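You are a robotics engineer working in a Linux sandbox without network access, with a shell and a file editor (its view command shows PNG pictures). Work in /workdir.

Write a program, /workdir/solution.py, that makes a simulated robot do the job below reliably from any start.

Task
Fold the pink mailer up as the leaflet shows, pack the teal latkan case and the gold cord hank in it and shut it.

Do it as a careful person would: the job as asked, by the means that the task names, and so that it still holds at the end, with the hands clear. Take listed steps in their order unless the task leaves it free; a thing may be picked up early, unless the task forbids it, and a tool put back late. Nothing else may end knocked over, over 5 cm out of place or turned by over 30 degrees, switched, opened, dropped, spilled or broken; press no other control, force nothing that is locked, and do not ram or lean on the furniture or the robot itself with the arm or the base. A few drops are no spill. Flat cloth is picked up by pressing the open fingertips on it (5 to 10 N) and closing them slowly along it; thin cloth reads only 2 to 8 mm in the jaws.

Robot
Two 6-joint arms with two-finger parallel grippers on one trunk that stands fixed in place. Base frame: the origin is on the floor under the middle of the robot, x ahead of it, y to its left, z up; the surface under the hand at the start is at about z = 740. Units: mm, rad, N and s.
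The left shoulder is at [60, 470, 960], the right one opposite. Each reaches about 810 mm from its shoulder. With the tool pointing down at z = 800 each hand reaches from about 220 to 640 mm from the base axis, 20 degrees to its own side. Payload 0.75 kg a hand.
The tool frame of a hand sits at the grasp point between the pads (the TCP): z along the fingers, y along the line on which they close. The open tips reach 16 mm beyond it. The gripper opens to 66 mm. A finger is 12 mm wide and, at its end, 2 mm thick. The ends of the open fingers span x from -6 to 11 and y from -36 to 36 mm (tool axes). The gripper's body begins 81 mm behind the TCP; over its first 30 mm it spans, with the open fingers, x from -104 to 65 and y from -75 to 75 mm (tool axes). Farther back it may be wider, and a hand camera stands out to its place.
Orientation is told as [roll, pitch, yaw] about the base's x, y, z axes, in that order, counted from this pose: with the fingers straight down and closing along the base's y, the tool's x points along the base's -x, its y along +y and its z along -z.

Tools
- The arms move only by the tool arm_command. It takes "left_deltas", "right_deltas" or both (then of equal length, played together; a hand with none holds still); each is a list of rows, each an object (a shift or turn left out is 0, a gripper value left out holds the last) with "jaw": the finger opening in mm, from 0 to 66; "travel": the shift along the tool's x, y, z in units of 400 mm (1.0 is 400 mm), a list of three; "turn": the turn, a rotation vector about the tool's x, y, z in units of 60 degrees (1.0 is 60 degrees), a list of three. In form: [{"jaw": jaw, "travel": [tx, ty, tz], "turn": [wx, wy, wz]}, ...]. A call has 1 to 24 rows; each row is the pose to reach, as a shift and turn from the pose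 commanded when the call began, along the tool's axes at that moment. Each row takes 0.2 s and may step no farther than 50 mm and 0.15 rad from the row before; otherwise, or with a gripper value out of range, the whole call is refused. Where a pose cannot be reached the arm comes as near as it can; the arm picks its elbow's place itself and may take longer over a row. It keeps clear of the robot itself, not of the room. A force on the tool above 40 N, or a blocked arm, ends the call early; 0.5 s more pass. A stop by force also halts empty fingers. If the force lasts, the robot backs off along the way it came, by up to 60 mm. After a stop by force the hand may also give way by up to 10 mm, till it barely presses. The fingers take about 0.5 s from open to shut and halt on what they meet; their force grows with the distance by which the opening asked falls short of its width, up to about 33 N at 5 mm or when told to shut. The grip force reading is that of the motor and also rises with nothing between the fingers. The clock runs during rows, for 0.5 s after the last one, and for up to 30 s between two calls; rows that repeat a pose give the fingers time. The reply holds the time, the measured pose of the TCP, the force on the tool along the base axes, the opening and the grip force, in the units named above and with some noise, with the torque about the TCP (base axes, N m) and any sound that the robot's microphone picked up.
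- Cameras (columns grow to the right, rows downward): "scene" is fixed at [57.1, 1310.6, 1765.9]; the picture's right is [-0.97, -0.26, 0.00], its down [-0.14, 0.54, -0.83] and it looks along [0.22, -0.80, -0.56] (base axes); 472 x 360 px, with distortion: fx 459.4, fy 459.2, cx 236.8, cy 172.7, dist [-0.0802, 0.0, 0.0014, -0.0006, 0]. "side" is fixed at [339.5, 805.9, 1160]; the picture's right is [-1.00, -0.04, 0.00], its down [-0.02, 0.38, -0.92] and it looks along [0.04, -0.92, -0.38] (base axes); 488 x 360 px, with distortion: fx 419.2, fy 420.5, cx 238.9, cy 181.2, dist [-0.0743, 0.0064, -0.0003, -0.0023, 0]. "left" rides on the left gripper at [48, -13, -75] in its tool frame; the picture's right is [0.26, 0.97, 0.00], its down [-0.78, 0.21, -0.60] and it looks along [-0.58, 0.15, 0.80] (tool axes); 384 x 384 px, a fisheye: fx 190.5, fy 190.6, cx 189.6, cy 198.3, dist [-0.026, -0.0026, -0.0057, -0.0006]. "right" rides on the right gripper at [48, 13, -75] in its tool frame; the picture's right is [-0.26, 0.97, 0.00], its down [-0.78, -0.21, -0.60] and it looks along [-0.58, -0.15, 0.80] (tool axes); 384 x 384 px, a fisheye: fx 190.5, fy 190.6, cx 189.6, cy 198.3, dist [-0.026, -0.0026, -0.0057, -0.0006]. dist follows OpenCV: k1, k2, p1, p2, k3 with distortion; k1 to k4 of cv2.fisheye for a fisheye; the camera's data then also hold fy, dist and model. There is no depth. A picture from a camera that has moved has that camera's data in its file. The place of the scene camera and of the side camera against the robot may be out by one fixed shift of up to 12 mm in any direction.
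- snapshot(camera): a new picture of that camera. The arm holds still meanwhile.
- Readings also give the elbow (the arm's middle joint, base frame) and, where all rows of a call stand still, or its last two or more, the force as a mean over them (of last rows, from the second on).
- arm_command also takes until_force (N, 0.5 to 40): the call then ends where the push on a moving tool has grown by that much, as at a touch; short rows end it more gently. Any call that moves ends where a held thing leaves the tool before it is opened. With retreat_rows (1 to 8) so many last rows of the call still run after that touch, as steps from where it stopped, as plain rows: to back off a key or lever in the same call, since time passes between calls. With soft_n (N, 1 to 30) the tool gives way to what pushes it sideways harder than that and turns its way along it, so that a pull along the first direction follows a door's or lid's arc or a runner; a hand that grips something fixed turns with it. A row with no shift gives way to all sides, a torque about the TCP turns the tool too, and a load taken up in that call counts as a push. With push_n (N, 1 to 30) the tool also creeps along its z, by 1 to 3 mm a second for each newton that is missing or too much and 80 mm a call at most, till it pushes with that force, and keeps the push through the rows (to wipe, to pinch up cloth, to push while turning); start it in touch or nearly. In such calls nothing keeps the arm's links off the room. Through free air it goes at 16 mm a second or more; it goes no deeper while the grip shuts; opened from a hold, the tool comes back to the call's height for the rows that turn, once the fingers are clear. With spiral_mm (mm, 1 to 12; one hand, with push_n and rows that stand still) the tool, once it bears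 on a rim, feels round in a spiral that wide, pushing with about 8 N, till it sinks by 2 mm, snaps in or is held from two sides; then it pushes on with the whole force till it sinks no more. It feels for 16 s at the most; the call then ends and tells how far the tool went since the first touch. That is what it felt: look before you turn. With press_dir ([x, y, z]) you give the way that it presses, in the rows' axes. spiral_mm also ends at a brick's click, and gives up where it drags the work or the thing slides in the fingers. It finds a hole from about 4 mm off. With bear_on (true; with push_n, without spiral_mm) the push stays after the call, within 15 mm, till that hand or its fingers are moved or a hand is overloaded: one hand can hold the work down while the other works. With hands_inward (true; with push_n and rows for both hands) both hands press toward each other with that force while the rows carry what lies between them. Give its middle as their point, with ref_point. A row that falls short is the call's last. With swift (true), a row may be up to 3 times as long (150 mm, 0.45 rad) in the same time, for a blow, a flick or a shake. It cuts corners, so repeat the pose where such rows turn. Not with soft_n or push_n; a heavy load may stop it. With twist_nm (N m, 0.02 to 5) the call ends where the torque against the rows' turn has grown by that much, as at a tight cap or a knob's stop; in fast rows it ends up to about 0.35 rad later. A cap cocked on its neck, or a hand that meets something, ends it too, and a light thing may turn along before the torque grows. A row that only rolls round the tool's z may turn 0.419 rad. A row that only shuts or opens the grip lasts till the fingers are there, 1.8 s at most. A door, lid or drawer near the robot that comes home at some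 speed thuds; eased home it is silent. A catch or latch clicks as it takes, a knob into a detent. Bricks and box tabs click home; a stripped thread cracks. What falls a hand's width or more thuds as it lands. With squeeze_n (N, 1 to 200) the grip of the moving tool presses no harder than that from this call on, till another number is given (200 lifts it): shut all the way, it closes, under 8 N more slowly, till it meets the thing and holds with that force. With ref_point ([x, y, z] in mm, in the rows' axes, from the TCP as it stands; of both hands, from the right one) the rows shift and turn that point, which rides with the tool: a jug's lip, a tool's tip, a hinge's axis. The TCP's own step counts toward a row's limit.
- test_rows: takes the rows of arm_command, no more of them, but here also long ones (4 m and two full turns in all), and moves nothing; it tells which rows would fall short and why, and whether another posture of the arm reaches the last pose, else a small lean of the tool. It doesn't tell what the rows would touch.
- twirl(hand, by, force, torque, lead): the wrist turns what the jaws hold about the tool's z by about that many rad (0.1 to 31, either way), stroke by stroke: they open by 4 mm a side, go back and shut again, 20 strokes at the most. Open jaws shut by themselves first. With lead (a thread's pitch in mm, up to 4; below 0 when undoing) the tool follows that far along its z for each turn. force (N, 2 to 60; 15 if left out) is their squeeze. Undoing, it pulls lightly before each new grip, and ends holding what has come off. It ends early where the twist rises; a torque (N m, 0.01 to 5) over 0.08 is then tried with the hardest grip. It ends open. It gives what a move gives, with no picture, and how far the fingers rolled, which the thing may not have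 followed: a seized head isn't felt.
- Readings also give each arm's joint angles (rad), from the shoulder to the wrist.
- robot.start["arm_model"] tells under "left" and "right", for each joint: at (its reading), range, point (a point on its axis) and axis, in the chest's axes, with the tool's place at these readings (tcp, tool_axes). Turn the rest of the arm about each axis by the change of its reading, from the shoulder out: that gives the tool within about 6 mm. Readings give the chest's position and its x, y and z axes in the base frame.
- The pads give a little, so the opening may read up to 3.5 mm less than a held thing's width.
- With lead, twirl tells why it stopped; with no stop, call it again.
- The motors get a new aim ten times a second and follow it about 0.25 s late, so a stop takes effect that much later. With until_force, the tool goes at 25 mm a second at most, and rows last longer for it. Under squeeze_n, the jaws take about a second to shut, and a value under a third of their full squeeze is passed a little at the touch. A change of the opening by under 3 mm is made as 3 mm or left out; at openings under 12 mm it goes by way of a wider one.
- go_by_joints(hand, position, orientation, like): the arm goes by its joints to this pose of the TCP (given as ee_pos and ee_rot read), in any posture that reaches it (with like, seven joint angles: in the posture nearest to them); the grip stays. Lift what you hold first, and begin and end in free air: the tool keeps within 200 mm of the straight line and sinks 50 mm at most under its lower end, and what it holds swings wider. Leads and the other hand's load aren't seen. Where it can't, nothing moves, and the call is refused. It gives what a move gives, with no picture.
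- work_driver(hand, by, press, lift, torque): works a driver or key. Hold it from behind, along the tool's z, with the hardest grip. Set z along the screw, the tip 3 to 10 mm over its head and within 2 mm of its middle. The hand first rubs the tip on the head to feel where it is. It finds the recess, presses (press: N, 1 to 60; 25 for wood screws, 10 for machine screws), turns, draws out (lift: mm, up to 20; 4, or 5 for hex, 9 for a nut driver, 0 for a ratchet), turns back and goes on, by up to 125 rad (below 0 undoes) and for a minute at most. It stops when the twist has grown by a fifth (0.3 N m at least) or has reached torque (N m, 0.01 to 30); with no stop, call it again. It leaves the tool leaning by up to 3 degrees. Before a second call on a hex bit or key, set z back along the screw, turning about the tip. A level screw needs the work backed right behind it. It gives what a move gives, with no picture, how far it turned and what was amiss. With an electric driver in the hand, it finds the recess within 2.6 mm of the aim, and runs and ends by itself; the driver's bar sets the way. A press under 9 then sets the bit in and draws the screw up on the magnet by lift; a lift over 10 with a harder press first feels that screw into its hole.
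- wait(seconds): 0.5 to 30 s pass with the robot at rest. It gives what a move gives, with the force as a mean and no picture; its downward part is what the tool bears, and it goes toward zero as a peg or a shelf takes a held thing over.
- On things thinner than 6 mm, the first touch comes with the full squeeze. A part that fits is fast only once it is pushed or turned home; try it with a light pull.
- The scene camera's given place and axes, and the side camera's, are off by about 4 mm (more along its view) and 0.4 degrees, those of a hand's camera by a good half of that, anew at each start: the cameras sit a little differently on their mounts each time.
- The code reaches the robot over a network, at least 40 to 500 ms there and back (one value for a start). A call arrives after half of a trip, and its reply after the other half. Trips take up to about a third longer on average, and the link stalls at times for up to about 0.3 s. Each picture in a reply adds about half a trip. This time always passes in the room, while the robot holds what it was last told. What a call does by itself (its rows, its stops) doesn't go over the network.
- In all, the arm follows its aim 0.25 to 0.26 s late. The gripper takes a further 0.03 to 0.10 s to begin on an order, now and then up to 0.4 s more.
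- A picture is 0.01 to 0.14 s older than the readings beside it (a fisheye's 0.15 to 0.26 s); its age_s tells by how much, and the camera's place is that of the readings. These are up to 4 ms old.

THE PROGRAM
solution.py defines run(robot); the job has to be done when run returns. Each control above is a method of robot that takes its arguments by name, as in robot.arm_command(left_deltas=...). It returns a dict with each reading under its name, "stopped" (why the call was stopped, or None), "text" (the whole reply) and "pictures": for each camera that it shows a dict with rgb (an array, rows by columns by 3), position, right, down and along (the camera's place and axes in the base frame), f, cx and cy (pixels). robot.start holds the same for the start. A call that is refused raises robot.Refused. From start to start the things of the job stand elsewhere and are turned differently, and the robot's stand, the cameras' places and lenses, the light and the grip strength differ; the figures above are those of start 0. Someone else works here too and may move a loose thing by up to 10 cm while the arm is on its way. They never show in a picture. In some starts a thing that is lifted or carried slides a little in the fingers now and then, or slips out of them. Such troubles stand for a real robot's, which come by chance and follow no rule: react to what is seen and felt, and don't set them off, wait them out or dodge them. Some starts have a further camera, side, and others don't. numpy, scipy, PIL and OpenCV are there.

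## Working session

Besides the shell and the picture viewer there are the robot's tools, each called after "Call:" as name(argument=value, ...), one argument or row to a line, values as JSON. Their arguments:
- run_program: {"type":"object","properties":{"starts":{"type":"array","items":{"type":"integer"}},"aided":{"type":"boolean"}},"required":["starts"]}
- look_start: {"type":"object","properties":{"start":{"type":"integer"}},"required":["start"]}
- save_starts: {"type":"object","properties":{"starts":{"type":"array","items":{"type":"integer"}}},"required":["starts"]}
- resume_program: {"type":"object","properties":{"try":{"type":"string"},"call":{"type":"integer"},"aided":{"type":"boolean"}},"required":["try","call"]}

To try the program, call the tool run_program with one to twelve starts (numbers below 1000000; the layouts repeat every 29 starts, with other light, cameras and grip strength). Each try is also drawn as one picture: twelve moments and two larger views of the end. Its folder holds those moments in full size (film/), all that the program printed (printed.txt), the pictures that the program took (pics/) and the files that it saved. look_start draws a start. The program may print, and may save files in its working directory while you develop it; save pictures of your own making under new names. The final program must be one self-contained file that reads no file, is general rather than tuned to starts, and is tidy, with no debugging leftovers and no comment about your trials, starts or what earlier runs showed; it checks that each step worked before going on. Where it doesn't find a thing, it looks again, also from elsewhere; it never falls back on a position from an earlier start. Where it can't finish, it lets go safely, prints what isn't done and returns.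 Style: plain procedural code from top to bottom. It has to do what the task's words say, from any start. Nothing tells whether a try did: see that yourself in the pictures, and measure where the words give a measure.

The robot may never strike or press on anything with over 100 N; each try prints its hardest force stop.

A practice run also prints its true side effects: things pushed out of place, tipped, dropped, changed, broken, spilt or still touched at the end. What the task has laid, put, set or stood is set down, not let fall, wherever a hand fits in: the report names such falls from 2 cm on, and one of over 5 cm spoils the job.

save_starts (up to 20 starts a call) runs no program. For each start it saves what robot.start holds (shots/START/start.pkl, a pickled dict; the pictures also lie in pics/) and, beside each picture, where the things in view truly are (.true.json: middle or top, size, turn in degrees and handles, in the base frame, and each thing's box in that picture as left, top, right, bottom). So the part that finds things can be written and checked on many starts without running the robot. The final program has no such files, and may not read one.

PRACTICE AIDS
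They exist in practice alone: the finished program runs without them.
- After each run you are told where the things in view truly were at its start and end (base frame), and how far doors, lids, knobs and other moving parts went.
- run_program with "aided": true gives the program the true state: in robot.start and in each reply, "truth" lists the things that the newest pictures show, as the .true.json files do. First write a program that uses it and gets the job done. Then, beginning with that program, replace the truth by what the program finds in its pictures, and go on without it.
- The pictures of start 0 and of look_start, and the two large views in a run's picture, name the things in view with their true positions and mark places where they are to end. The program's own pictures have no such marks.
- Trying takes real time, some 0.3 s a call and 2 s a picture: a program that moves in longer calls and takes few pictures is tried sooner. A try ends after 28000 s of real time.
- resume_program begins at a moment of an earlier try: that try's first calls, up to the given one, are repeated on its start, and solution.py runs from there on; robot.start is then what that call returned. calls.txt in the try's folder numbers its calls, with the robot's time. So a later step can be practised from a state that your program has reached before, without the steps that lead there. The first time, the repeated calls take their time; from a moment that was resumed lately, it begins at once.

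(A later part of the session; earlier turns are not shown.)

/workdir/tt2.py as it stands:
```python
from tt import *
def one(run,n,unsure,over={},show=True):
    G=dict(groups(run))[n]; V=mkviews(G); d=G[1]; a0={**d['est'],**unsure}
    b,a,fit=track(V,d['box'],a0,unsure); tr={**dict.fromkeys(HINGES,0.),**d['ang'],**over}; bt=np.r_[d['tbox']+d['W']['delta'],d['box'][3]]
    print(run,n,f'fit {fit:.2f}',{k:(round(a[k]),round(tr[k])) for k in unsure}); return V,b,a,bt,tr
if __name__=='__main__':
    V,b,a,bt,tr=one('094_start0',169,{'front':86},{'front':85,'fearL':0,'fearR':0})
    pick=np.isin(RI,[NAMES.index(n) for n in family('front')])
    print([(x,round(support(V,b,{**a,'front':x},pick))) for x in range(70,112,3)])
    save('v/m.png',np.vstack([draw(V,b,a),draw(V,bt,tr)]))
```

Call:
run_program(
  starts=[1,2,9,23,6,7],
  aided=true,
)

```text
start 1: the program ran to its end; ended at 1561 s after 600 calls; force stops 1, the hardest at 40 N; side effects: none; picture: runs/095_start1/film.png
truly, at the start (base frame, mm): pink mailer middle [261.0, 30.0, 741.0], turned -114.0 degrees; teal latkan case middle [414.0, 368.0, 749.0], turned 99.0 degrees; pink mailer inside top [265.0, 28.0, 743.0], turned -114.0 degrees; gold cord hank middle [330.0, -253.0, 748.0], turned -67.0 degrees; pink mailer left outer wall middle [313.0, 144.0, 741.0], turned to -0.0 degrees (shut 90.0, open 0.0); pink mailer left wall top middle [327.0, 176.0, 741.0], turned to 0.0 degrees (shut 90.0, open 0.0); pink mailer left inner wall middle [341.0, 207.0, 741.0], turned to 0.0 degrees (shut 90.0, open 0.0); pink mailer left back ear middle [387.0, 99.0, 741.0], turned to 0.0 degrees (shut 90.0, open 0.0); pink mailer left front ear middle [229.0, 170.0, 741.0], turned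 to -0.0 degrees (shut 90.0, open 0.0); pink mailer right back ear middle [293.0, -111.0, 741.0], turned to 0.0 degrees (shut 90.0, open 0.0); pink mailer back wall middle [342.0, -6.0, 741.0], turned to -0.0 degrees (shut 90.0, open 0.0); pink mailer right outer wall middle [210.0, -84.0, 741.0], turned to -0.0 degrees (shut 90.0, open 0.0); pink mailer right wall top middle [196.0, -116.0, 741.0], turned to 0.0 degrees (shut 90.0, open 0.0); pink mailer right lid wing middle [377.0, -138.0, 741.0], turned to 0.0 degrees (shut 90.0, open 0.0); pink mailer lid middle [420.0, -42.0, 741.0], turned to -0.0 degrees (shut 90.0, open 0.0); pink mailer right inner wall middle [182.0, -147.0, 741.0], turned to 0.0 degrees (shut 90.0, open 0.0)
truly, at the end (base frame, mm): pink mailer middle [444.0, -23.0, 741.0], turned -111.0 degrees; teal latkan case middle [467.0, -33.0, 752.0], turned -20.0 degrees; pink mailer inside top [447.0, -24.0, 743.0], turned -111.0 degrees; gold cord hank middle [469.0, -28.0, 769.0], turned -21.0 degrees; pink mailer right lid wing middle [412.0, -98.0, 817.0], turned to 91.1 degrees (shut 90.0, open 0.0); pink mailer right wall top middle [412.0, -107.0, 804.0], turned to 94.7 degrees (shut 90.0, open 0.0); pink mailer left lid wing middle [470.0, 56.0, 817.0], turned to 88.6 degrees (shut 90.0, open 0.0); pink mailer left wall top middle [475.0, 62.0, 804.0], turned to 94.1 degrees (shut 90.0, open 0.0); pink mailer tuck flap middle [385.0, -1.0, 868.0], turned to 30.5 degrees (shut 90.0, open 0.0); pink mailer right outer wall middle [411.0, -110.0, 773.0], turned to 89.6 degrees (shut 90.0, open 0.0); pink mailer left front ear middle [446.0, 72.0, 771.0], turned to 89.5 degrees (shut 90.0, open 0.0); pink mailer right inner wall middle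 [413.0, -104.0, 773.0], turned to 84.7 degrees (shut 90.0, open 0.0); pink mailer right front ear middle [383.0, -96.0, 771.0], turned to 89.5 degrees (shut 90.0, open 0.0); pink mailer right back ear middle [441.0, -118.0, 771.0], turned to 89.5 degrees (shut 90.0, open 0.0); pink mailer left outer wall middle [476.0, 65.0, 773.0], turned to 89.6 degrees (shut 90.0, open 0.0); pink mailer left inner wall middle [474.0, 58.0, 773.0], turned to 85.6 degrees (shut 90.0, open 0.0)
truly, parts that move: pink mailer left outer wall turns from 90 (shut) to 0 (open) degrees: -0 at the start, -0.1 to 90.4 on the way, 89.6 at the end; pink mailer left wall top turns from 90 (shut) to 0 (open) degrees: 0 at the start, -1.1 to 131.2 on the way, 94.1 at the end; pink mailer left inner wall turns from 90 (shut) to 0 (open) degrees: 0 at the start, -10.5 to 110.6 on the way, 85.6 at the end; pink mailer left back ear turns from 90 (shut) to 0 (open) degrees: 0 at the start, 0 to 172 on the way, 89.5 at the end; pink mailer left front ear turns from 90 (shut) to 0 (open) degrees: -0 at the start, -45.1 to 150.4 on the way, 89.5 at the end; pink mailer right back ear turns from 90 (shut) to 0 (open) degrees: 0 at the start, 0 to 172 on the way, 89.5 at the end; pink mailer back wall turns from 90 (shut) to 0 (open) degrees: -0 at the start, -0 to 91.1 on the way, 90.9 at the end; pink mailer right outer wall turns from 90 (shut) to 0 (open) degrees: -0 at the start, -0 to 90.4 on the way, 89.6 at the end
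FAILED 600 Failed('the lid is not shut') ['part3', 'closing', 'achieve'] 1905

start 2: the program ran to its end; ended at 1349 s after 546 calls; force stops 0; side effects: none; picture: runs/095_start2/film.png
truly, at the start (base frame, mm): pink mailer middle [277.0, -65.0, 741.0], turned -115.0 degrees; teal latkan case middle [296.0, 221.0, 749.0], turned -13.0 degrees; pink mailer inside top [281.0, -67.0, 743.0], turned -115.0 degrees; gold cord hank middle [355.0, -385.0, 748.0], turned 179.0 degrees; pink mailer right lid wing middle [390.0, -236.0, 741.0], turned to 0.0 degrees (shut 90.0, open 0.0); pink mailer tuck flap middle [510.0, -176.0, 741.0], turned to -0.0 degrees (shut 90.0, open 0.0); pink mailer right back ear middle [306.0, -206.0, 741.0], turned to 0.0 degrees (shut 90.0, open 0.0); pink mailer left outer wall middle [331.0, 47.0, 741.0], turned to -0.0 degrees (shut 90.0, open 0.0); pink mailer left front ear middle [248.0, 76.0, 741.0], turned to -0.0 degrees (shut 90.0, open 0.0); pink mailer left wall top middle [346.0, 79.0, 741.0], turned to 0.0 degrees (shut 90.0, open 0.0); pink mailer lid middle [435.0, -140.0, 741.0], turned to -0.0 degrees (shut 90.0, open 0.0); pink mailer left inner wall middle [361.0, 110.0, 741.0], turned to 0.0 degrees (shut 90.0, open 0.0); pink mailer front wall middle [198.0, -28.0, 741.0], turned to 0.0 degrees (shut 90.0, open 0.0); pink mailer left back ear middle [405.0, 1.0, 741.0], turned to 0.0 degrees (shut 90.0, open 0.0); pink kurti middle [574.0, -623.0, 772.0], its own corners (two of the hem, then the upper outer ends) [[570.0, -544.0, 741.0], [578.0, -616.0, 741.0], [476.0, -672.0, 741.0], [651.0, -568.0, 741.0]], the middle of its top edge [551.0, -707.0, 745.0], 20% lying open; pink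 mailer back wall middle [357.0, -103.0, 741.0], turned to -0.0 degrees (shut 90.0, open 0.0)
truly, at the end (base frame, mm): pink mailer middle [372.0, 8.0, 742.0], turned -93.0 degrees; teal latkan case middle [398.0, 15.0, 752.0], turned -1.0 degrees; pink mailer inside top [376.0, 8.0, 743.0], turned -93.0 degrees; gold cord hank middle [401.0, 16.0, 769.0], turned 176.0 degrees; pink mailer left lid wing middle [394.0, 90.0, 850.0], turned to 86.9 degrees (shut 90.0, open 0.0); pink mailer right lid wing middle [385.0, -75.0, 850.0], turned to 89.6 degrees (shut 90.0, open 0.0); pink mailer right wall top middle [367.0, -82.0, 804.0], turned to 94.9 degrees (shut 90.0, open 0.0); pink mailer left wall top middle [376.0, 98.0, 804.0], turned to 94.7 degrees (shut 90.0, open 0.0); pink mailer tuck flap middle [376.0, 8.0, 930.0], turned to 25.5 degrees (shut 90.0, open 0.0); pink mailer right outer wall middle [367.0, -85.0, 773.0], turned to 89.6 degrees (shut 90.0, open 0.0); pink mailer left outer wall middle [376.0, 101.0, 773.0], turned to 89.6 degrees (shut 90.0, open 0.0); pink mailer right inner wall middle [367.0, -79.0, 773.0], turned to 85.5 degrees (shut 90.0, open 0.0); pink mailer right back ear middle [399.0, -84.0, 772.0], turned to 89.5 degrees (shut 90.0, open 0.0); pink mailer left inner wall middle [376.0, 95.0, 773.0], turned to 85.5 degrees (shut 90.0, open 0.0); pink mailer right front ear middle [335.0, -80.0, 772.0], turned to 89.5 degrees (shut 90.0, open 0.0); pink mailer left front ear middle [344.0, 100.0, 772.0], turned to 89.5 degrees (shut 90.0, open 0.0)
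truly, parts that move: pink mailer right lid wing turns from 90 (shut) to 0 (open) degrees: 0 at the start, 0 to 150.8 on the way, 89.6 at the end; pink mailer tuck flap turns from 90 (shut) to 0 (open) degrees: -0 at the start, -0 to 54.5 on the way, 25.5 at the end; pink mailer right back ear turns from 90 (shut) to 0 (open) degrees: 0 at the start, 0 to 172 on the way, 89.5 at the end; pink mailer left outer wall turns from 90 (shut) to 0 (open) degrees: -0 at the start, -0 to 90.4 on the way, 89.6 at the end; pink mailer left front ear turns from 90 (shut) to 0 (open) degrees: -0 at the start, -35.8 to 146.6 on the way, 89.5 at the end; pink mailer left wall top turns from 90 (shut) to 0 (open) degrees: 0 at the start, 0 to 125.3 on the way, 94.7 at the end; pink mailer lid turns from 90 (shut) to 0 (open) degrees: -0 at the start, -5.2 to 35.9 on the way, 17.8 at the end; pink mailer left inner wall turns from 90 (shut) to 0 (open) degrees: 0 at the start, -7.8 to 109.5 on the way, 85.5 at the end
FAILED 546 Failed('the flap is not folded') ['part3', 'closing', 'achieve'] 1629

start 9: the program ran to its end; ended at 393 s after 206 calls; force stops 0; side effects: none; picture: runs/095_start9/film.png
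truly, at the start (base frame, mm): pink mailer middle [275.0, -134.0, 741.0], turned -57.0 degrees; teal latkan case middle [349.0, 225.0, 749.0], turned -34.0 degrees; pink mailer inside top [278.0, -131.0, 743.0], turned -57.0 degrees; gold cord hank middle [384.0, -430.0, 748.0], turned 67.0 degrees; pink mailer left lid wing middle [365.0, 49.0, 741.0], turned to 0.0 degrees (shut 90.0, open 0.0); pink mailer right inner wall middle [380.0, -297.0, 741.0], turned to 0.0 degrees (shut 90.0, open 0.0); pink mailer left back ear middle [285.0, 10.0, 741.0], turned to 0.0 degrees (shut 90.0, open 0.0); pink mailer lid middle [421.0, -39.0, 741.0], turned to -0.0 degrees (shut 90.0, open 0.0); pink mailer right wall top middle [361.0, -268.0, 741.0], turned to 0.0 degrees (shut 90.0, open 0.0); pink mailer back wall middle [349.0, -86.0, 741.0], turned to -0.0 degrees (shut 90.0, open 0.0); pink mailer tuck flap middle [491.0, 6.0, 741.0], turned to -0.0 degrees (shut 90.0, open 0.0); pink mailer right outer wall middle [342.0, -239.0, 741.0], turned to -0.0 degrees (shut 90.0, open 0.0); pink mailer left outer wall middle [207.0, -29.0, 741.0], turned to -0.0 degrees (shut 90.0, open 0.0); pink mailer left wall top middle [188.0, 1.0, 741.0], turned to -0.0 degrees (shut 90.0, open 0.0); pink mailer right front ear middle [264.0, -277.0, 741.0], turned to -0.0 degrees (shut 90.0, open 0.0); pink mailer left inner wall middle [170.0, 30.0, 741.0], turned to 0.0 degrees (shut 90.0, open 0.0)
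truly, at the end (base frame, mm): pink mailer middle [390.0, 0.0, 741.0], turned -90.0 degrees; teal latkan case middle [354.0, 319.0, 749.0], turned -92.0 degrees; pink mailer inside top [394.0, 0.0, 743.0], turned -90.0 degrees; gold cord hank middle [384.0, -430.0, 748.0], turned 67.0 degrees; pink mailer right back ear middle [454.0, -92.0, 780.0], turned to 82.9 degrees (shut 90.0, open 0.0); pink mailer left back ear middle [454.0, 93.0, 780.0], turned to 84.9 degrees (shut 90.0, open 0.0); pink mailer left wall top middle [389.0, 160.0, 742.0], turned to 0.1 degrees (shut 90.0, open 0.0); pink mailer right wall top middle [390.0, -159.0, 742.0], turned to 0.2 degrees (shut 90.0, open 0.0); pink mailer left outer wall middle [389.0, 125.0, 741.0], turned to 0.0 degrees (shut 90.0, open 0.0); pink mailer right outer wall middle [390.0, -125.0, 742.0], turned to -0.0 degrees (shut 90.0, open 0.0); pink mailer right lid wing middle [539.0, -104.0, 816.0], turned to 0.0 degrees (shut 90.0, open 0.0); pink mailer left inner wall middle [389.0, 195.0, 742.0], turned to 0.0 degrees (shut 90.0, open 0.0); pink mailer left lid wing middle [538.0, 106.0, 816.0], turned to 0.0 degrees (shut 90.0, open 0.0); pink mailer right inner wall middle [391.0, -194.0, 742.0], turned to 0.0 degrees (shut 90.0, open 0.0); pink mailer left front ear middle [303.0, 115.0, 742.0], turned to 0.0 degrees (shut 90.0, open 0.0); pink mailer right front ear middle [304.0, -115.0, 742.0], turned to 0.1 degrees (shut 90.0, open 0.0)
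truly, parts that move: pink mailer left lid wing turns from 90 (shut) to 0 (open) degrees: 0 at the start, 0 to 0.1 on the way, 0 at the end; pink mailer right inner wall turns from 90 (shut) to 0 (open) degrees: 0 at the start, 0 to 0 on the way, 0 at the end; pink mailer left back ear turns from 90 (shut) to 0 (open) degrees: 0 at the start, 0 to 172 on the way, 84.9 at the end; pink mailer lid turns from 90 (shut) to 0 (open) degrees: -0 at the start, -0 to -0 on the way, -0 at the end; pink mailer right wall top turns from 90 (shut) to 0 (open) degrees: 0 at the start, 0 to 0.2 on the way, 0.2 at the end; pink mailer back wall turns from 90 (shut) to 0 (open) degrees: -0 at the start, -0 to 83.1 on the way, 39.1 at the end; pink mailer tuck flap turns from 90 (shut) to 0 (open) degrees: -0 at the start, -0 to -0 on the way, -0 at the end; pink mailer right outer wall turns from 90 (shut) to 0 (open) degrees: -0 at the start, -0 to -0 on the way, -0 at the end
FAILED 206 Failed('the front wall is not lifted') ['part1', 'achieve'] 406

start 23: the program ran to its end; ended at 1179 s after 552 calls; force stops 0; side effects: none; picture: runs/095_start23/film.png
truly, at the start (base frame, mm): pink mailer middle [366.0, 116.0, 741.0], turned -120.0 degrees; teal latkan case middle [484.0, 354.0, 749.0], turned -120.0 degrees; pink mailer inside top [370.0, 114.0, 743.0], turned -120.0 degrees; gold cord hank middle [424.0, -248.0, 748.0], turned 86.0 degrees; pink mailer right inner wall middle [268.0, -52.0, 741.0], turned to 0.0 degrees (shut 90.0, open 0.0); pink mailer right wall top middle [286.0, -22.0, 741.0], turned to -0.0 degrees (shut 90.0, open 0.0); pink mailer right outer wall middle [303.0, 8.0, 741.0], turned to -0.0 degrees (shut 90.0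, open 0.0); pink mailer right back ear middle [383.0, -27.0, 741.0], turned to 0.0 degrees (shut 90.0, open 0.0); pink mailer right front ear middle [234.0, 60.0, 741.0], turned to -0.0 degrees (shut 90.0, open 0.0); pink mailer left front ear middle [349.0, 259.0, 741.0], turned to -0.0 degrees (shut 90.0, open 0.0); pink mailer right lid wing middle [464.0, -63.0, 741.0], turned to 0.0 degrees (shut 90.0, open 0.0); pink mailer front wall middle [291.0, 160.0, 741.0], turned to 0.0 degrees (shut 90.0, open 0.0); pink mailer left outer wall middle [429.0, 224.0, 741.0], turned to -0.0 degrees (shut 90.0, open 0.0); pink mailer back wall middle [442.0, 72.0, 741.0], turned to -0.0 degrees (shut 90.0, open 0.0); pink mailer left wall top middle [447.0, 254.0, 741.0], turned to 0.0 degrees (shut 90.0, open 0.0); pink mailer left inner wall middle [464.0, 284.0, 741.0], turned to 0.0 degrees (shut 90.0, open 0.0)
truly, at the end (base frame, mm): pink mailer middle [492.0, -29.0, 742.0], turned -119.0 degrees; teal latkan case middle [509.0, -40.0, 752.0], turned 154.0 degrees; pink mailer inside top [495.0, -31.0, 743.0], turned -119.0 degrees; gold cord hank middle [511.0, -40.0, 769.0], turned 154.0 degrees; pink mailer tuck flap middle [438.0, 1.0, 871.0], turned to 29.4 degrees (shut 90.0, open 0.0); pink mailer right lid wing middle [450.0, -98.0, 818.0], turned to 93.5 degrees (shut 90.0, open 0.0); pink mailer right wall top middle [448.0, -108.0, 804.0], turned to 94.8 degrees (shut 90.0, open 0.0); pink mailer left lid wing middle [529.0, 45.0, 818.0], turned to 88.4 degrees (shut 90.0, open 0.0); pink mailer left wall top middle [535.0, 50.0, 804.0], turned to 94.7 degrees (shut 90.0, open 0.0); pink mailer right outer wall middle [446.0, -111.0, 773.0], turned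 to 89.6 degrees (shut 90.0, open 0.0); pink mailer left front ear middle [508.0, 65.0, 771.0], turned to 89.5 degrees (shut 90.0, open 0.0); pink mailer right front ear middle [421.0, -93.0, 771.0], turned to 89.5 degrees (shut 90.0, open 0.0); pink mailer right inner wall middle [450.0, -105.0, 773.0], turned to 85.1 degrees (shut 90.0, open 0.0); pink mailer right back ear middle [475.0, -123.0, 771.0], turned to 89.5 degrees (shut 90.0, open 0.0); pink mailer lid middle [501.0, -34.0, 836.0], turned to 53.4 degrees (shut 90.0, open 0.0); pink mailer front wall middle [443.0, -2.0, 773.0], turned to 90.8 degrees (shut 90.0, open 0.0)
truly, parts that move: pink mailer right inner wall turns from 90 (shut) to 0 (open) degrees: 0 at the start, -10.4 to 110.4 on the way, 85.1 at the end; pink mailer right wall top turns from 90 (shut) to 0 (open) degrees: -0 at the start, -0 to 127.4 on the way, 94.8 at the end; pink mailer right outer wall turns from 90 (shut) to 0 (open) degrees: -0 at the start, -0.1 to 90.4 on the way, 89.6 at the end; pink mailer right back ear turns from 90 (shut) to 0 (open) degrees: 0 at the start, 0 to 172 on the way, 89.5 at the end; pink mailer right front ear turns from 90 (shut) to 0 (open) degrees: -0 at the start, -37.9 to 148.1 on the way, 89.5 at the end; pink mailer left front ear turns from 90 (shut) to 0 (open) degrees: -0 at the start, -37.9 to 147.4 on the way, 89.5 at the end; pink mailer right lid wing turns from 90 (shut) to 0 (open) degrees: 0 at the start, -0.3 to 156.5 on the way, 93.5 at the end; pink mailer front wall turns from 90 (shut) to 0 (open) degrees: 0 at the start, 0 to 149.3 on the way, 90.8 at the end
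FAILED 552 Failed('the lid is not shut') ['part3', 'closing', 'achieve'] 1520

start 6: the program ran to its end; ended at 1139 s after 484 calls; force stops 0; side effects: none; picture: runs/095_start6/film.png
truly, at the start (base frame, mm): pink mailer middle [325.0, -1.0, 741.0], turned -60.0 degrees; teal latkan case middle [412.0, 377.0, 749.0], turned 67.0 degrees; pink mailer inside top [329.0, 1.0, 743.0], turned -60.0 degrees; gold cord hank middle [389.0, -270.0, 748.0], turned -93.0 degrees; pink mailer right wall top middle [407.0, -138.0, 741.0], turned to 0.0 degrees (shut 90.0, open 0.0); pink mailer right inner wall middle [424.0, -168.0, 741.0], turned to 0.0 degrees (shut 90.0, open 0.0); pink mailer right outer wall middle [389.0, -108.0, 741.0], turned to -0.0 degrees (shut 90.0, open 0.0); pink mailer right front ear middle [309.0, -144.0, 741.0], turned to -0.0 degrees (shut 90.0, open 0.0); pink mailer right back ear middle [458.0, -56.0, 741.0], turned to 0.0 degrees (shut 90.0, open 0.0); pink mailer left back ear middle [342.0, 142.0, 741.0], turned to 0.0 degrees (shut 90.0, open 0.0); pink mailer left outer wall middle [262.0, 107.0, 741.0], turned to -0.0 degrees (shut 90.0, open 0.0); pink mailer left wall top middle [244.0, 137.0, 741.0], turned to 0.0 degrees (shut 90.0, open 0.0); pink mailer left lid wing middle [423.0, 179.0, 741.0], turned to 0.0 degrees (shut 90.0, open 0.0); pink mailer left inner wall middle [227.0, 167.0, 741.0], turned to 0.0 degrees (shut 90.0, open 0.0); pink mailer back wall middle [401.0, 44.0, 741.0], turned to -0.0 degrees (shut 90.0, open 0.0); pink mailer front wall middle [250.0, -45.0, 741.0], turned to 0.0 degrees (shut 90.0, open 0.0)
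truly, at the end (base frame, mm): pink mailer middle [362.0, 3.0, 742.0], turned -92.0 degrees; teal latkan case middle [392.0, 6.0, 752.0], turned 0.0 degrees; pink mailer inside top [366.0, 3.0, 743.0], turned -92.0 degrees; gold cord hank middle [392.0, 7.0, 769.0], turned 0.0 degrees; pink mailer right wall top middle [358.0, -87.0, 804.0], turned to 95.0 degrees (shut 90.0, open 0.0); pink mailer left wall top middle [365.0, 93.0, 804.0], turned to 94.6 degrees (shut 90.0, open 0.0); pink mailer right lid wing middle [359.0, -77.0, 780.0], turned to 93.1 degrees (shut 90.0, open 0.0); pink mailer right outer wall middle [358.0, -90.0, 773.0], turned to 89.6 degrees (shut 90.0, open 0.0); pink mailer right inner wall middle [359.0, -84.0, 773.0], turned to 85.3 degrees (shut 90.0, open 0.0); pink mailer right back ear middle [389.0, -88.0, 771.0], turned to 89.5 degrees (shut 90.0, open 0.0); pink mailer right front ear middle [327.0, -86.0, 772.0], turned to 89.5 degrees (shut 90.0, open 0.0); pink mailer left lid wing middle [365.0, 85.0, 780.0], turned to 90.0 degrees (shut 90.0, open 0.0); pink mailer left outer wall middle [365.0, 97.0, 773.0], turned to 89.6 degrees (shut 90.0, open 0.0); pink mailer left inner wall middle [365.0, 90.0, 773.0], turned to 85.4 degrees (shut 90.0, open 0.0); pink mailer left back ear middle [396.0, 92.0, 771.0], turned to 89.5 degrees (shut 90.0, open 0.0); pink mailer left front ear middle [333.0, 94.0, 772.0], turned to 89.5 degrees (shut 90.0, open 0.0)
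truly, parts that move: pink mailer right wall top turns from 90 (shut) to 0 (open) degrees: 0 at the start, -0.2 to 124.6 on the way, 95 at the end; pink mailer right inner wall turns from 90 (shut) to 0 (open) degrees: 0 at the start, -10.5 to 110.7 on the way, 85.3 at the end; pink mailer right outer wall turns from 90 (shut) to 0 (open) degrees: -0 at the start, -0.4 to 90.5 on the way, 89.6 at the end; pink mailer right front ear turns from 90 (shut) to 0 (open) degrees: -0 at the start, -9.4 to 150.2 on the way, 89.5 at the end; pink mailer right back ear turns from 90 (shut) to 0 (open) degrees: 0 at the start, 0 to 172 on the way, 89.5 at the end; pink mailer left back ear turns from 90 (shut) to 0 (open) degrees: 0 at the start, 0 to 172 on the way, 89.5 at the end; pink mailer left outer wall turns from 90 (shut) to 0 (open) degrees: -0 at the start, -0 to 90.4 on the way, 89.6 at the end; pink mailer left wall top turns from 90 (shut) to 0 (open) degrees: 0 at the start, -0.7 to 124.4 on the way, 94.6 at the end
DONE 484 2 1451

start 7: the program ran to its end; ended at 1012 s after 470 calls; force stops 0; side effects: none; picture: runs/095_start7/film.png
truly, at the start (base frame, mm): pink mailer middle [373.0, -51.0, 741.0], turned -123.0 degrees; teal latkan case middle [413.0, 327.0, 749.0], turned -144.0 degrees; pink mailer inside top [376.0, -53.0, 743.0], turned -123.0 degrees; gold cord hank middle [385.0, -329.0, 748.0], turned 133.0 degrees; pink mailer right back ear middle [384.0, -194.0, 741.0], turned to 0.0 degrees (shut 90.0, open 0.0); pink mailer right outer wall middle [305.0, -156.0, 741.0], turned to -0.0 degrees (shut 90.0, open 0.0); pink mailer right wall top middle [287.0, -185.0, 741.0], turned to 0.0 degrees (shut 90.0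, open 0.0); pink mailer right inner wall middle [268.0, -214.0, 741.0], turned to 0.0 degrees (shut 90.0, open 0.0); pink mailer right lid wing middle [463.0, -233.0, 741.0], turned to 0.0 degrees (shut 90.0, open 0.0); pink mailer left front ear middle [361.0, 93.0, 741.0], turned to -0.0 degrees (shut 90.0, open 0.0); pink mailer back wall middle [447.0, -98.0, 741.0], turned to -0.0 degrees (shut 90.0, open 0.0); pink mailer right front ear middle [238.0, -101.0, 741.0], turned to -0.0 degrees (shut 90.0, open 0.0); pink mailer lid middle [520.0, -144.0, 741.0], turned to -0.0 degrees (shut 90.0, open 0.0); pink mailer left outer wall middle [440.0, 55.0, 741.0], turned to -0.0 degrees (shut 90.0, open 0.0); pink mailer left wall top middle [458.0, 84.0, 741.0], turned to 0.0 degrees (shut 90.0, open 0.0); pink mailer left inner wall middle [477.0, 113.0, 741.0], turned to 0.0 degrees (shut 90.0, open 0.0)
truly, at the end (base frame, mm): pink mailer middle [374.0, -6.0, 742.0], turned -96.0 degrees; teal latkan case middle [401.0, -8.0, 752.0], turned 177.0 degrees; pink mailer inside top [378.0, -7.0, 743.0], turned -96.0 degrees; gold cord hank middle [400.0, -7.0, 769.0], turned 177.0 degrees; pink mailer right wall top middle [365.0, -96.0, 804.0], turned to 94.8 degrees (shut 90.0, open 0.0); pink mailer left wall top middle [383.0, 84.0, 804.0], turned to 94.7 degrees (shut 90.0, open 0.0); pink mailer right lid wing middle [367.0, -87.0, 779.0], turned to 93.0 degrees (shut 90.0, open 0.0); pink mailer right outer wall middle [365.0, -99.0, 773.0], turned to 89.6 degrees (shut 90.0, open 0.0); pink mailer left lid wing middle [383.0, 76.0, 779.0], turned to 88.3 degrees (shut 90.0, open 0.0); pink mailer left outer wall middle [383.0, 87.0, 773.0], turned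 to 89.6 degrees (shut 90.0, open 0.0); pink mailer right inner wall middle [365.0, -93.0, 773.0], turned to 85.2 degrees (shut 90.0, open 0.0); pink mailer right front ear middle [333.0, -93.0, 772.0], turned to 89.5 degrees (shut 90.0, open 0.0); pink mailer left inner wall middle [383.0, 80.0, 773.0], turned to 85.3 degrees (shut 90.0, open 0.0); pink mailer right back ear middle [396.0, -99.0, 771.0], turned to 89.5 degrees (shut 90.0, open 0.0); pink mailer left back ear middle [414.0, 80.0, 771.0], turned to 89.5 degrees (shut 90.0, open 0.0); pink mailer left front ear middle [351.0, 87.0, 772.0], turned to 89.5 degrees (shut 90.0, open 0.0)
truly, parts that move: pink mailer right back ear turns from 90 (shut) to 0 (open) degrees: 0 at the start, 0 to 172 on the way, 89.5 at the end; pink mailer right outer wall turns from 90 (shut) to 0 (open) degrees: -0 at the start, -0.2 to 90.4 on the way, 89.6 at the end; pink mailer right wall top turns from 90 (shut) to 0 (open) degrees: 0 at the start, -1.6 to 129.3 on the way, 94.8 at the end; pink mailer right inner wall turns from 90 (shut) to 0 (open) degrees: 0 at the start, -11.7 to 110.3 on the way, 85.2 at the end; pink mailer right lid wing turns from 90 (shut) to 0 (open) degrees: 0 at the start, -0.4 to 155.5 on the way, 93 at the end; pink mailer left front ear turns from 90 (shut) to 0 (open) degrees: -0 at the start, -16.6 to 147.9 on the way, 89.5 at the end; pink mailer back wall turns from 90 (shut) to 0 (open) degrees: -0 at the start, -0 to 91.2 on the way, 91.2 at the end; pink mailer right front ear turns from 90 (shut) to 0 (open) degrees: -0 at the start, -16.6 to 148 on the way, 89.5 at the end
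DONE 470 2 1346
```

```bash
cd /workdir && python3 sm.py 095 | cut -c1-700; cat > cl.sh <<'E'
#!/bin/bash
# cl.sh RUN_startS 'from regex' [lines] [width]
sed -n "/$2/,\$p" runs/$1/log.txt | grep -v -E '^\s*$|^  File|^    [a-z^~]|Traceback|near at|left the tool' | sed -E "s/'[a-z_]+': //g; s/  +/ /g; s/\[ /[/g; s/(top|inner|wing)[LR]=[-0-9]+[+-][0-9]+ ?//g; s/\.[0-9]?([] ])/\1/g" | cut -c1-${4:-170} | head -${3:-20}
E
chmod +x cl.sh; for s in 6 2 23; do echo == $s; ./cl.sh 095_start$s "STAGE the flap" 17; done
```

```text
095_start1 b98 | | m |RETRY1 | d | bearL14 bearL84 | d bearR18 bearR85 | d back46 | d front9 | d  front10 |RETRY1 d {front=136} front136(-53) |RETRY2 d {front=151} front151(-47) | fearL90 | fearR87 | | | d innerL18 | innerR16 | fit0.56 fit0.55 {topL=131,topR=127} topL75 topR70 | outerL40 | back89 t t t s CC outerL90 back90 | outerR81(-37) ERR[2.0, 7.0, 0.2] t t t s CC outerR90 | ERR[5.8, -0.5, -0.3] | |  wingL91 |  wingR93 | lid1 tuck46 | {lid=46,tuck=64} <<STOPPED stopped in row 2 (right hand): the force on the tool passed it>> <<TROUBLE the lid is not shut stopped in row 2 (right hand): the force on the tool passed its limit at 40 N (the readings are from a>> lid24 tuck47 |RETRY1  lid56 {l
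095_start2 b97 | m |RETRY1 | | d | d bearL18 bearL85 | bearR2 bearR16 bearR84 | d back46 | d front12 | {front=137} front137(-54) |RETRY1 d {front=149} front149(-46) | fearL87 | fearR88 | | | d innerL18 | innerR17 | fit0.64 {topR=127} topL68 topR74 | outerL36 | back90 t t s CC outerL90 back90 | outerR83(-31) t t t t s CC outerR90 | | |  wingL94 |  wingR90 | tuck30 lid18 |RETRY1 <<TROUBLE the flap is not folded the flap is not gripped>> tuck25 lid18 |RETRY2 <<TROUBLE the flap is not folded the flap is not gripped>> tuck26 lid19 |RETRY3 <<TROUBLE the flap is not folded the flap is not gripped>> tuck26 lid18 <<FAILED 546 Failed('the flap is not folded') ['part3', 'closing', 'achieve'] 1629>>
095_start6 b89 | | m |RETRY1 | d | d bearL16 bearL84 | bearR16 bearR84 | d back46 | d front11 | {front=140} front140(-54) | d fearL87 | fearR90 | | | d innerL20 | innerR17 fit0.66 | fit0.54 fit0.54 {topL=124,topR=125} topR73 topL72 | outerL41 | back90 back88 t t s CC outerL90 back88 | outerR83(-37) t t t t s CC outerR90 ERR[5.8, 0.4, -0.5] | | |  wingL94 |  wingR93 | lid1 tuck48 | {lid=39,tuck=131} lid35 {lid=66,tuck=131} {lid=91,tuck=88} lid91(-8) tuck88 <<DONE 484 2 1451>>
095_start7 b94 | | | d d | bearL16 bearL85 | bearR16 bearR85 | d back45 | d front11 | {front=142} front142(-56) | d fearL88 | fearR88 | | | d innerL17 | innerR18 |  topR73 topL75 | outerL41 | back89 back88 t t t t t s CC back88 outerL90 | outerR83(-37) ERR[1.7, 7.4, -0.3] t t t s CC outerR90 ERR[5.4, 2.8, -0.1] | | |  wingL93 | ERR[1.5, 5.2, 0.1]  wingR93 | lid1 tuck46 | {lid=36,tuck=127} lid37 {front=90,lid=68,tuck=126} {lid=91,tuck=88} lid91(-8) tuck88(+6) <<DONE 470 2 1346>>
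095_start9 b96 | m |RETRY1 | | d | bearL17 bearL85 | bearR16 bearR85 | d back42 | d <<TROUBLE the front wall is not lifted cannot reach [287.  31. 768.] [ 1.1  0.7  1.5 -0.2  0.8  3. ] 7.937435005563505e-11>> front0 |RETRY1 <<TROUBLE the front wall is not lifted cannot reach [287.  30. 768.] [ 1.1  0.7  1.5 -0.2  0.8  3. ] 7.962941121301508e-11>> front0 |RETRY2 <<TROUBLE the front wall is not lifted cannot reach [287.  30. 768.] [ 1.1  0.7  1.5 -0.2  0.8  3. ] 7.95641478627355e-11>> front0 |RETRY3 <<TROUBLE the front wall is not lifted cannot reach [287.  30. 768.] [ 1.1  0.7  1.5 -0.2  0.8  3. ] 7.965566576710141e-11>> front0 |RETRY4 <<TROUBLE the front wall is not lifted cannot reach [287.
095_start23 b94 | | m |RETRY1 | d | bearL15 bearL84 | bearR15 bearR83 | d back45 | d front10 | {front=137} front137(-54) |RETRY1 d {front=149} front149(-45) | fearL88 | fearR88 | | | d innerL19 | innerR16 | fit0.62 {topR=127} topR70 topL72 | outerL38 | back89 t t t s CC outerL90 back89 | outerR83(-37) t s CC outerR90 | | ERR[5.1, -1.3, 0.1] |  wingL94 |  wingR94 | lid5 tuck44 | {lid=40} lid56 {lid=87,tuck=21} {lid=88,tuck=8} lid53 tuck28 |RETRY1 lid75 fit0.67 ERR[-0.6, -6.7, -0.7] {lid=87} {front=91,lid=86,tuck=49} lid53(-20) tuck30(+54) fit0.32 ERR[-28.2, -7.0, 20.5] lid53 tuck30 |RETRY2 lid72(+7) fit0.68 {lid=87} {lid=87,tuck=43} lid54 tuck30(+33) fit0.58 ERR[-7.5, -0.0, 5.1] lid54 tuck30 
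== 6
STAGE the flap is not folded 0
#442 rim: r tip[-30 -90 51] e[0 -0 -2] F[0 0 22] j8 box(377,12,-0.6) z745 tilt2 front=89 innerR=92 lid=-1 topR=88 wingL=90 wingR=93 
#445 gripped: l tip[54 43 174] e[-2 -0 -4] F[-0 2 4 ] j2 box(376,12,0.0) z746 tilt3 innerR=91 lid=2 topR=89 tuck=0 
#446 bent: l tip[49 42 176] e[-1 -1 3 ] F[-4 5 5] j2 r tip[-30 -91 51] e[0 -1 -2] F[2 2 19] j9 box(378,9,-2.0) z744 tilt1 lid=6 tuck=82 
 see#458 fit 0.89 [-1 1 0] lid*=1-1 tuck*=48+0 
STAGE the lid is not shut 0
#460 rim: r tip[-30 -89 53] e[1 0 -0] F[1 4 19] j8 box(374,10,-3.7) z746 tilt3 innerR=86 lid=1 topR=95 tuck=48 
#462 swept: l tip[19 38 174] e[1 3 -0] F[-6 8 4] j62 box(373,9,-3.0) z746 tilt3 back=90 lid=9 tuck=98 
#463 vee: l tip[57 34 155 ] e[-0 -0 2] F[1 -1 3] j34 r tip[-30 -90 52] e[1 -1 -1] F[2 4 20] j8 box(373,9,-3.0) z745 tilt2 lid=3 tuck=125 
#464 lid: l tip[4 37 128] e[1 2 -6] F[4 -0 0] j35 r tip[-30 -91 52] e[0 -1 -1] F[-0 -1 22] j8 box(371,8,-2.0) z744 tilt2 innerL=85 lid=39 tuck=131 
#466 rim: r tip[-34 -91 65] e[1 -0 -0] F[4 3 19] j0 box(364,4,-3.0) lid=35 tuck=132 
 see#469 fit 0.76 [-2 -0 0] lid*=35+1 tuck=132-7 
r 84.71880937735031 a0 41.47857761250833
#470 lid: l tip[-23 35 94] e[-1 0 -1] F[-1 0 4] j35 r tip[-35 -91 65] e[0 0 -0] F[5 3 20] j0 box(364,4,-3.0) innerR=85 lid=66 tuck=131 
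#471 opened: l tip[-20 36 92] e[3 0 0 ] F[-1 3 1] j60 box(363,4,-2.0) lid=68 tuck=104 
#472 press: l tip[-28 36 63] e[-0 1 -2 ] F[-1 2 15] j60 r tip[-35 -91 66 ] e[0 -0 -0 ] F[5 5 18] j0 box(363,4,-2.0) lid=91 tuck=88 
 see#483 fit 0.99 [-1 1 -0] lid*=91-8 tuck*=88+4 
== 2
STAGE the flap is not folded 0
#463 rim: r tip[-27 -88 50] e[2 0 -4 ] F[1 1 22] j8 box(382,6,-2.9) z752 tilt6 back=89 front=89 innerR=89 lid=-1 topR=92 wingL=87 wingR=90 
#466 gripped: l tip[55 42 175] e[-1 -0 -3] F[4 -0 7 ] j1 box(381,5,-3.0) z753 tilt7 innerR=88 lid=1 topR=93 
#467 bent: l tip[38 31 169] e[-13 -10 -3] F[-12 4 2] j15 r tip[-23 -92 49] e[6 -3 -4] F[4 1 22 ] j9 box(400,-6,-12.0) z752 tilt6 lid=36 tuck=54 
 see#479 fit 1.00 [-2 -0 0] tuck*=30-1 lid*=18-1 
STAGE the flap is not folded 1
#481 rim: l tip[-27 89 56] e[3 -1 2] F[-1 2 1] j8 box(383,-6,-9.0) innerL=86 innerR=86 lid=18 topR=95 tuck=30 
#482 shifted: l tip[-28 91 56] e[2 1 2] F[4 -3 1 ] j8 box(380,4,0.0) z743 tilt1 
 see#487 fit 1.01 [0 0 -0] lid=17-4 
#489 rim: r tip[-28 -88 50] e[1 1 -4] F[0 1 24] j8 box(378,11,0.6) z751 tilt6 lid=17 
#492 gripped: l tip[27 41 176] e[-0 -2 1] F[-6 3 0] j6 box(379,10,0.0) z753 tilt7 lid=20 
TROUBLE the flap is not folded the flap is not gripped
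 see#504 fit 0.96 [-1 -0 0] tuck*=25+3 lid*=18-2 
STAGE the flap is not folded 2
#506 rim: r tip[-27 -88 51 ] e[2 0 -3] F[1 0 22] j8 box(386,8,-5.0) z752 tilt7 lid=18 tuck=25 
#509 gripped: l tip[23 41 175] e[0 -2 2] F[-4 4 0] j6 box(386,8,-5.0) z754 tilt8 lid=23 
TROUBLE the flap is not folded the flap is not gripped
== 23
STAGE the flap is not folded 0
#448 rim: r tip[-29 -90 52] e[1 -0 -1] F[2 2 21] j8 box(376,12,-3.1) z748 tilt4 back=89 front=89 innerR=90 lid=-1 topR=90 wingL=87 wingR=94 
#451 gripped: l tip[55 43 174] e[-1 -0 -4] F[0 2 4] j1 box(375,12,-3.0) z749 tilt5 innerR=89 lid=0 topR=91 
#452 bent: l tip[45 37 174] e[-6 -5 0] F[-6 5 4] j13 r tip[-28 -92 53] e[2 -2 -0] F[2 2 20] j9 box(384,4,-8.0) z746 tilt3 back=88 lid=16 tuck=76 
 see#464 fit 0.91 [-0 0 -0] outerR=90-4 back=88+4 lid*=5-3 tuck*=44-1
STAGE the lid is not shut 0
#466 rim: l tip[-28 89 55] e[2 -0 1 ] F[-3 3 2] j9 box(373,4,-10.0) back=89 innerR=87 lid=5 topR=93 tuck=44 wingR=93 
#467 shifted: l tip[-29 89 54] e[1 -0 0] F[-0 3 1] j8 box(376,6,-0.2) z743 tilt1 
 see#472 fit 0.92 [3 -0 0 ] back=89+4 
#474 rim: r tip[-28 -89 53] e[2 0 -0] F[1 2 20] j8 box(376,7,0.2) z746 tilt3 innerR=85 topR=95 
#476 swept: l tip[16 37 176] e[1 2 2] F[-6 8 6] j62 box(375,3,0.0) back=90 innerR=86 lid=17 tuck=55 
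#477 vee: l tip[54 33 167] e[-0 -1 14] F[-1 3 11] j34 r tip[-29 -91 53] e[1 -1 -0] F[2 2 21 ] j9 box(376,2,-1.0) lid=20 tuck=44 
#478 lid: l tip[19 33 170] e[17 -1 35] F[9 -2 22] j31 r tip[-29 -92 53] e[2 -2 -0] F[1 3 17] j9 box(379,1,-3.0) back=89 innerR=85 lid=40 wingR=94 
#480 rim: r tip[-34 -91 65] e[1 -0 -0] F[5 5 21] j0 box(388,3,3.0) lid=56 tuck=20 wingL=88 
 see#483 fit 0.84 [-0 -2 0] lid*=56+2 tuck=20+105
r 98.98875472963977 a0 35.02101015050355
#484 lid: l tip[-35 36 102] e[-0 1 1] F[-0 0 5 ] j33 r tip[-35 -90 66] e[0 0 0] F[4 2 21] j0 box(388,3,3.0) lid=87 tuck=21 
```

```bash
cd /workdir && for s in 1 7; do ./cl.sh 095_start$s "holding" 12 150; done; python3 - <<'E'
from tt2 import *
for run,n in (('095_start6',468),('095_start23',482)): one(run,n,{'lid':36,'tuck':125})
print(W['left']['rng'][5])
E
```

```text
#363 holding: l tip[-17 91 29] e[2 -2 1] F[2 -4 16] j8 box(371,5,-5.0) z746 tilt3 innerL=92 lid=0 topL=88 
 see#366 fit 0.99 [3 3 0] 
#368 gripped: r tip[-32 -160 40] e[1 3 1] F[-1 -3 2 ] j2 l tip[-14 87 29] e[1 -1 1] F[1 -3 18] j8 box(371,6,-5.0) z747 tilt3 innerR=-2 outerR=0 topL=8
#369 raised: r tip[-34 -86 98] e[-0 0 1] F[-2 -8 0] j2 l tip[-14 89 29] e[1 -0 1] F[2 -0 18 ] j8 box(370,7,-6.0) z748 tilt4 bearR=89 fearR=89 innerL=9
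 see#375 fit 0.90 [2 7 0] outerL=90+5 bearR=89-4 outerR*=81-37 
#376 straddle: r tip[-29 -135 33] e[1 0 2] F[-2 -4 2] j59 box(369,9,-6.0) z745 tilt2 fearR=88 innerL=89 innerR=3 lid=-1 outerR=75 topL=92 topR=91 
#377 upright: r tip[-29 -97 43] e[0 -1 -0] F[-3 -4 2] j60 box(370,9,-6.0) z745 tilt2 fearR=89 innerL=88 outerR=89 topR=73 
#378 over: r tip[-29 -97 32] e[0 -0 0] F[-4 -7 4] j63 box(369,11,-6.0) bearR=90 fearR=90 innerR=7 outerR=90 topR=95 
#380 hooked: r tip[-29 -96 30] e[0 -1 -1 ] F[3 5 -2] j28 box(370,13,-6.0) innerR=45 topL=93 topR=99 
#381 deep: r tip[-20 -96 25] e[-0 -1 -0] F[-4 -9 6] j35 box(373,14,-4.0) innerL=87 innerR=50 topL=94 topR=100 
#383 toggle: r tip[-19 -94 25] e[0 1 1] F[1 1 6] j23 box(374,15,-4.0) innerL=86 innerR=71 topR=90 
#384 toggle: r tip[-18 -94 25] e[1 -0 1] F[-1 -3 8] j17 box(374,15,-4.0) bearR=91 innerR=95 topR=75 
#310 holding: l tip[-17 93 28] e[2 -0 0] F[2 -2 18] j8 box(376,-6,-3.0) z747 tilt3 back=90 fearR=87 innerL=92 lid=0 topL=88 
 see#313 fit 0.79 [2 4 -0] 
#315 gripped: r tip[-30 -161 41 ] e[3 2 2] F[-0 -4 1] j2 l tip[-13 88 28] e[2 0 0] F[1 -0 18] j8 box(376,-5,-3.0) z747 tilt3 innerR=-5 outerR=0 topL=8
#316 raised: r tip[-35 -85 98] e[-1 1 0] F[-2 -6 0] j1 l tip[-13 89 28] e[3 1 0] F[1 0 18] j8 box(375,-4,-4.0) z748 tilt4 bearR=89 fearR=89 innerL=90 
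 see#322 fit 0.87 [1 7 -0] outerR*=83-37 outerL=90+4 
#323 straddle: r tip[-28 -136 32] e[1 0 1] F[-3 -3 4] j60 box(375,-3,-4.0) z745 tilt2 fearR=88 innerL=88 innerR=4 lid=-1 outerR=76 topL=92 topR=95 
#324 upright: r tip[-29 -97 42] e[0 -1 -1] F[-3 -5 2] j60 box(375,-3,-4.0) z745 tilt2 bearR=90 fearR=90 outerR=90 topR=75 
#325 over: r tip[-29 -98 31] e[0 -2 -0] F[-3 -7 3] j61 box(375,-2,-4.0) z743 tilt1 innerR=8 topR=96 
#326 hooked: r tip[-28 -96 31] e[1 -1 -0] F[2 3 -2 ] j28 box(376,1,-4.0) innerR=45 topL=93 topR=99 
#327 deep: r tip[-22 -97 27] e[-2 -1 1] F[-5 -9 4] j34 box(378,2,-3.0) innerL=87 innerR=49 topR=100 
#329 toggle: r tip[-20 -95 26] e[-0 1 2] F[0 1 6] j24 box(379,3,-2.0) innerR=65 topL=94 topR=96 
#330 toggle: r tip[-19 -95 26] e[0 -0 2] F[-2 -3 7 ] j19 box(379,3,-2.0) innerR=85 topR=81 
095_start6 468 fit 0.76 {'lid': (36, 35), 'tuck': (126, 132)}
095_start23 482 fit 0.93 {'lid': (58, 56), 'tuck': (18, 20)}
[-3.1  3.1]
```

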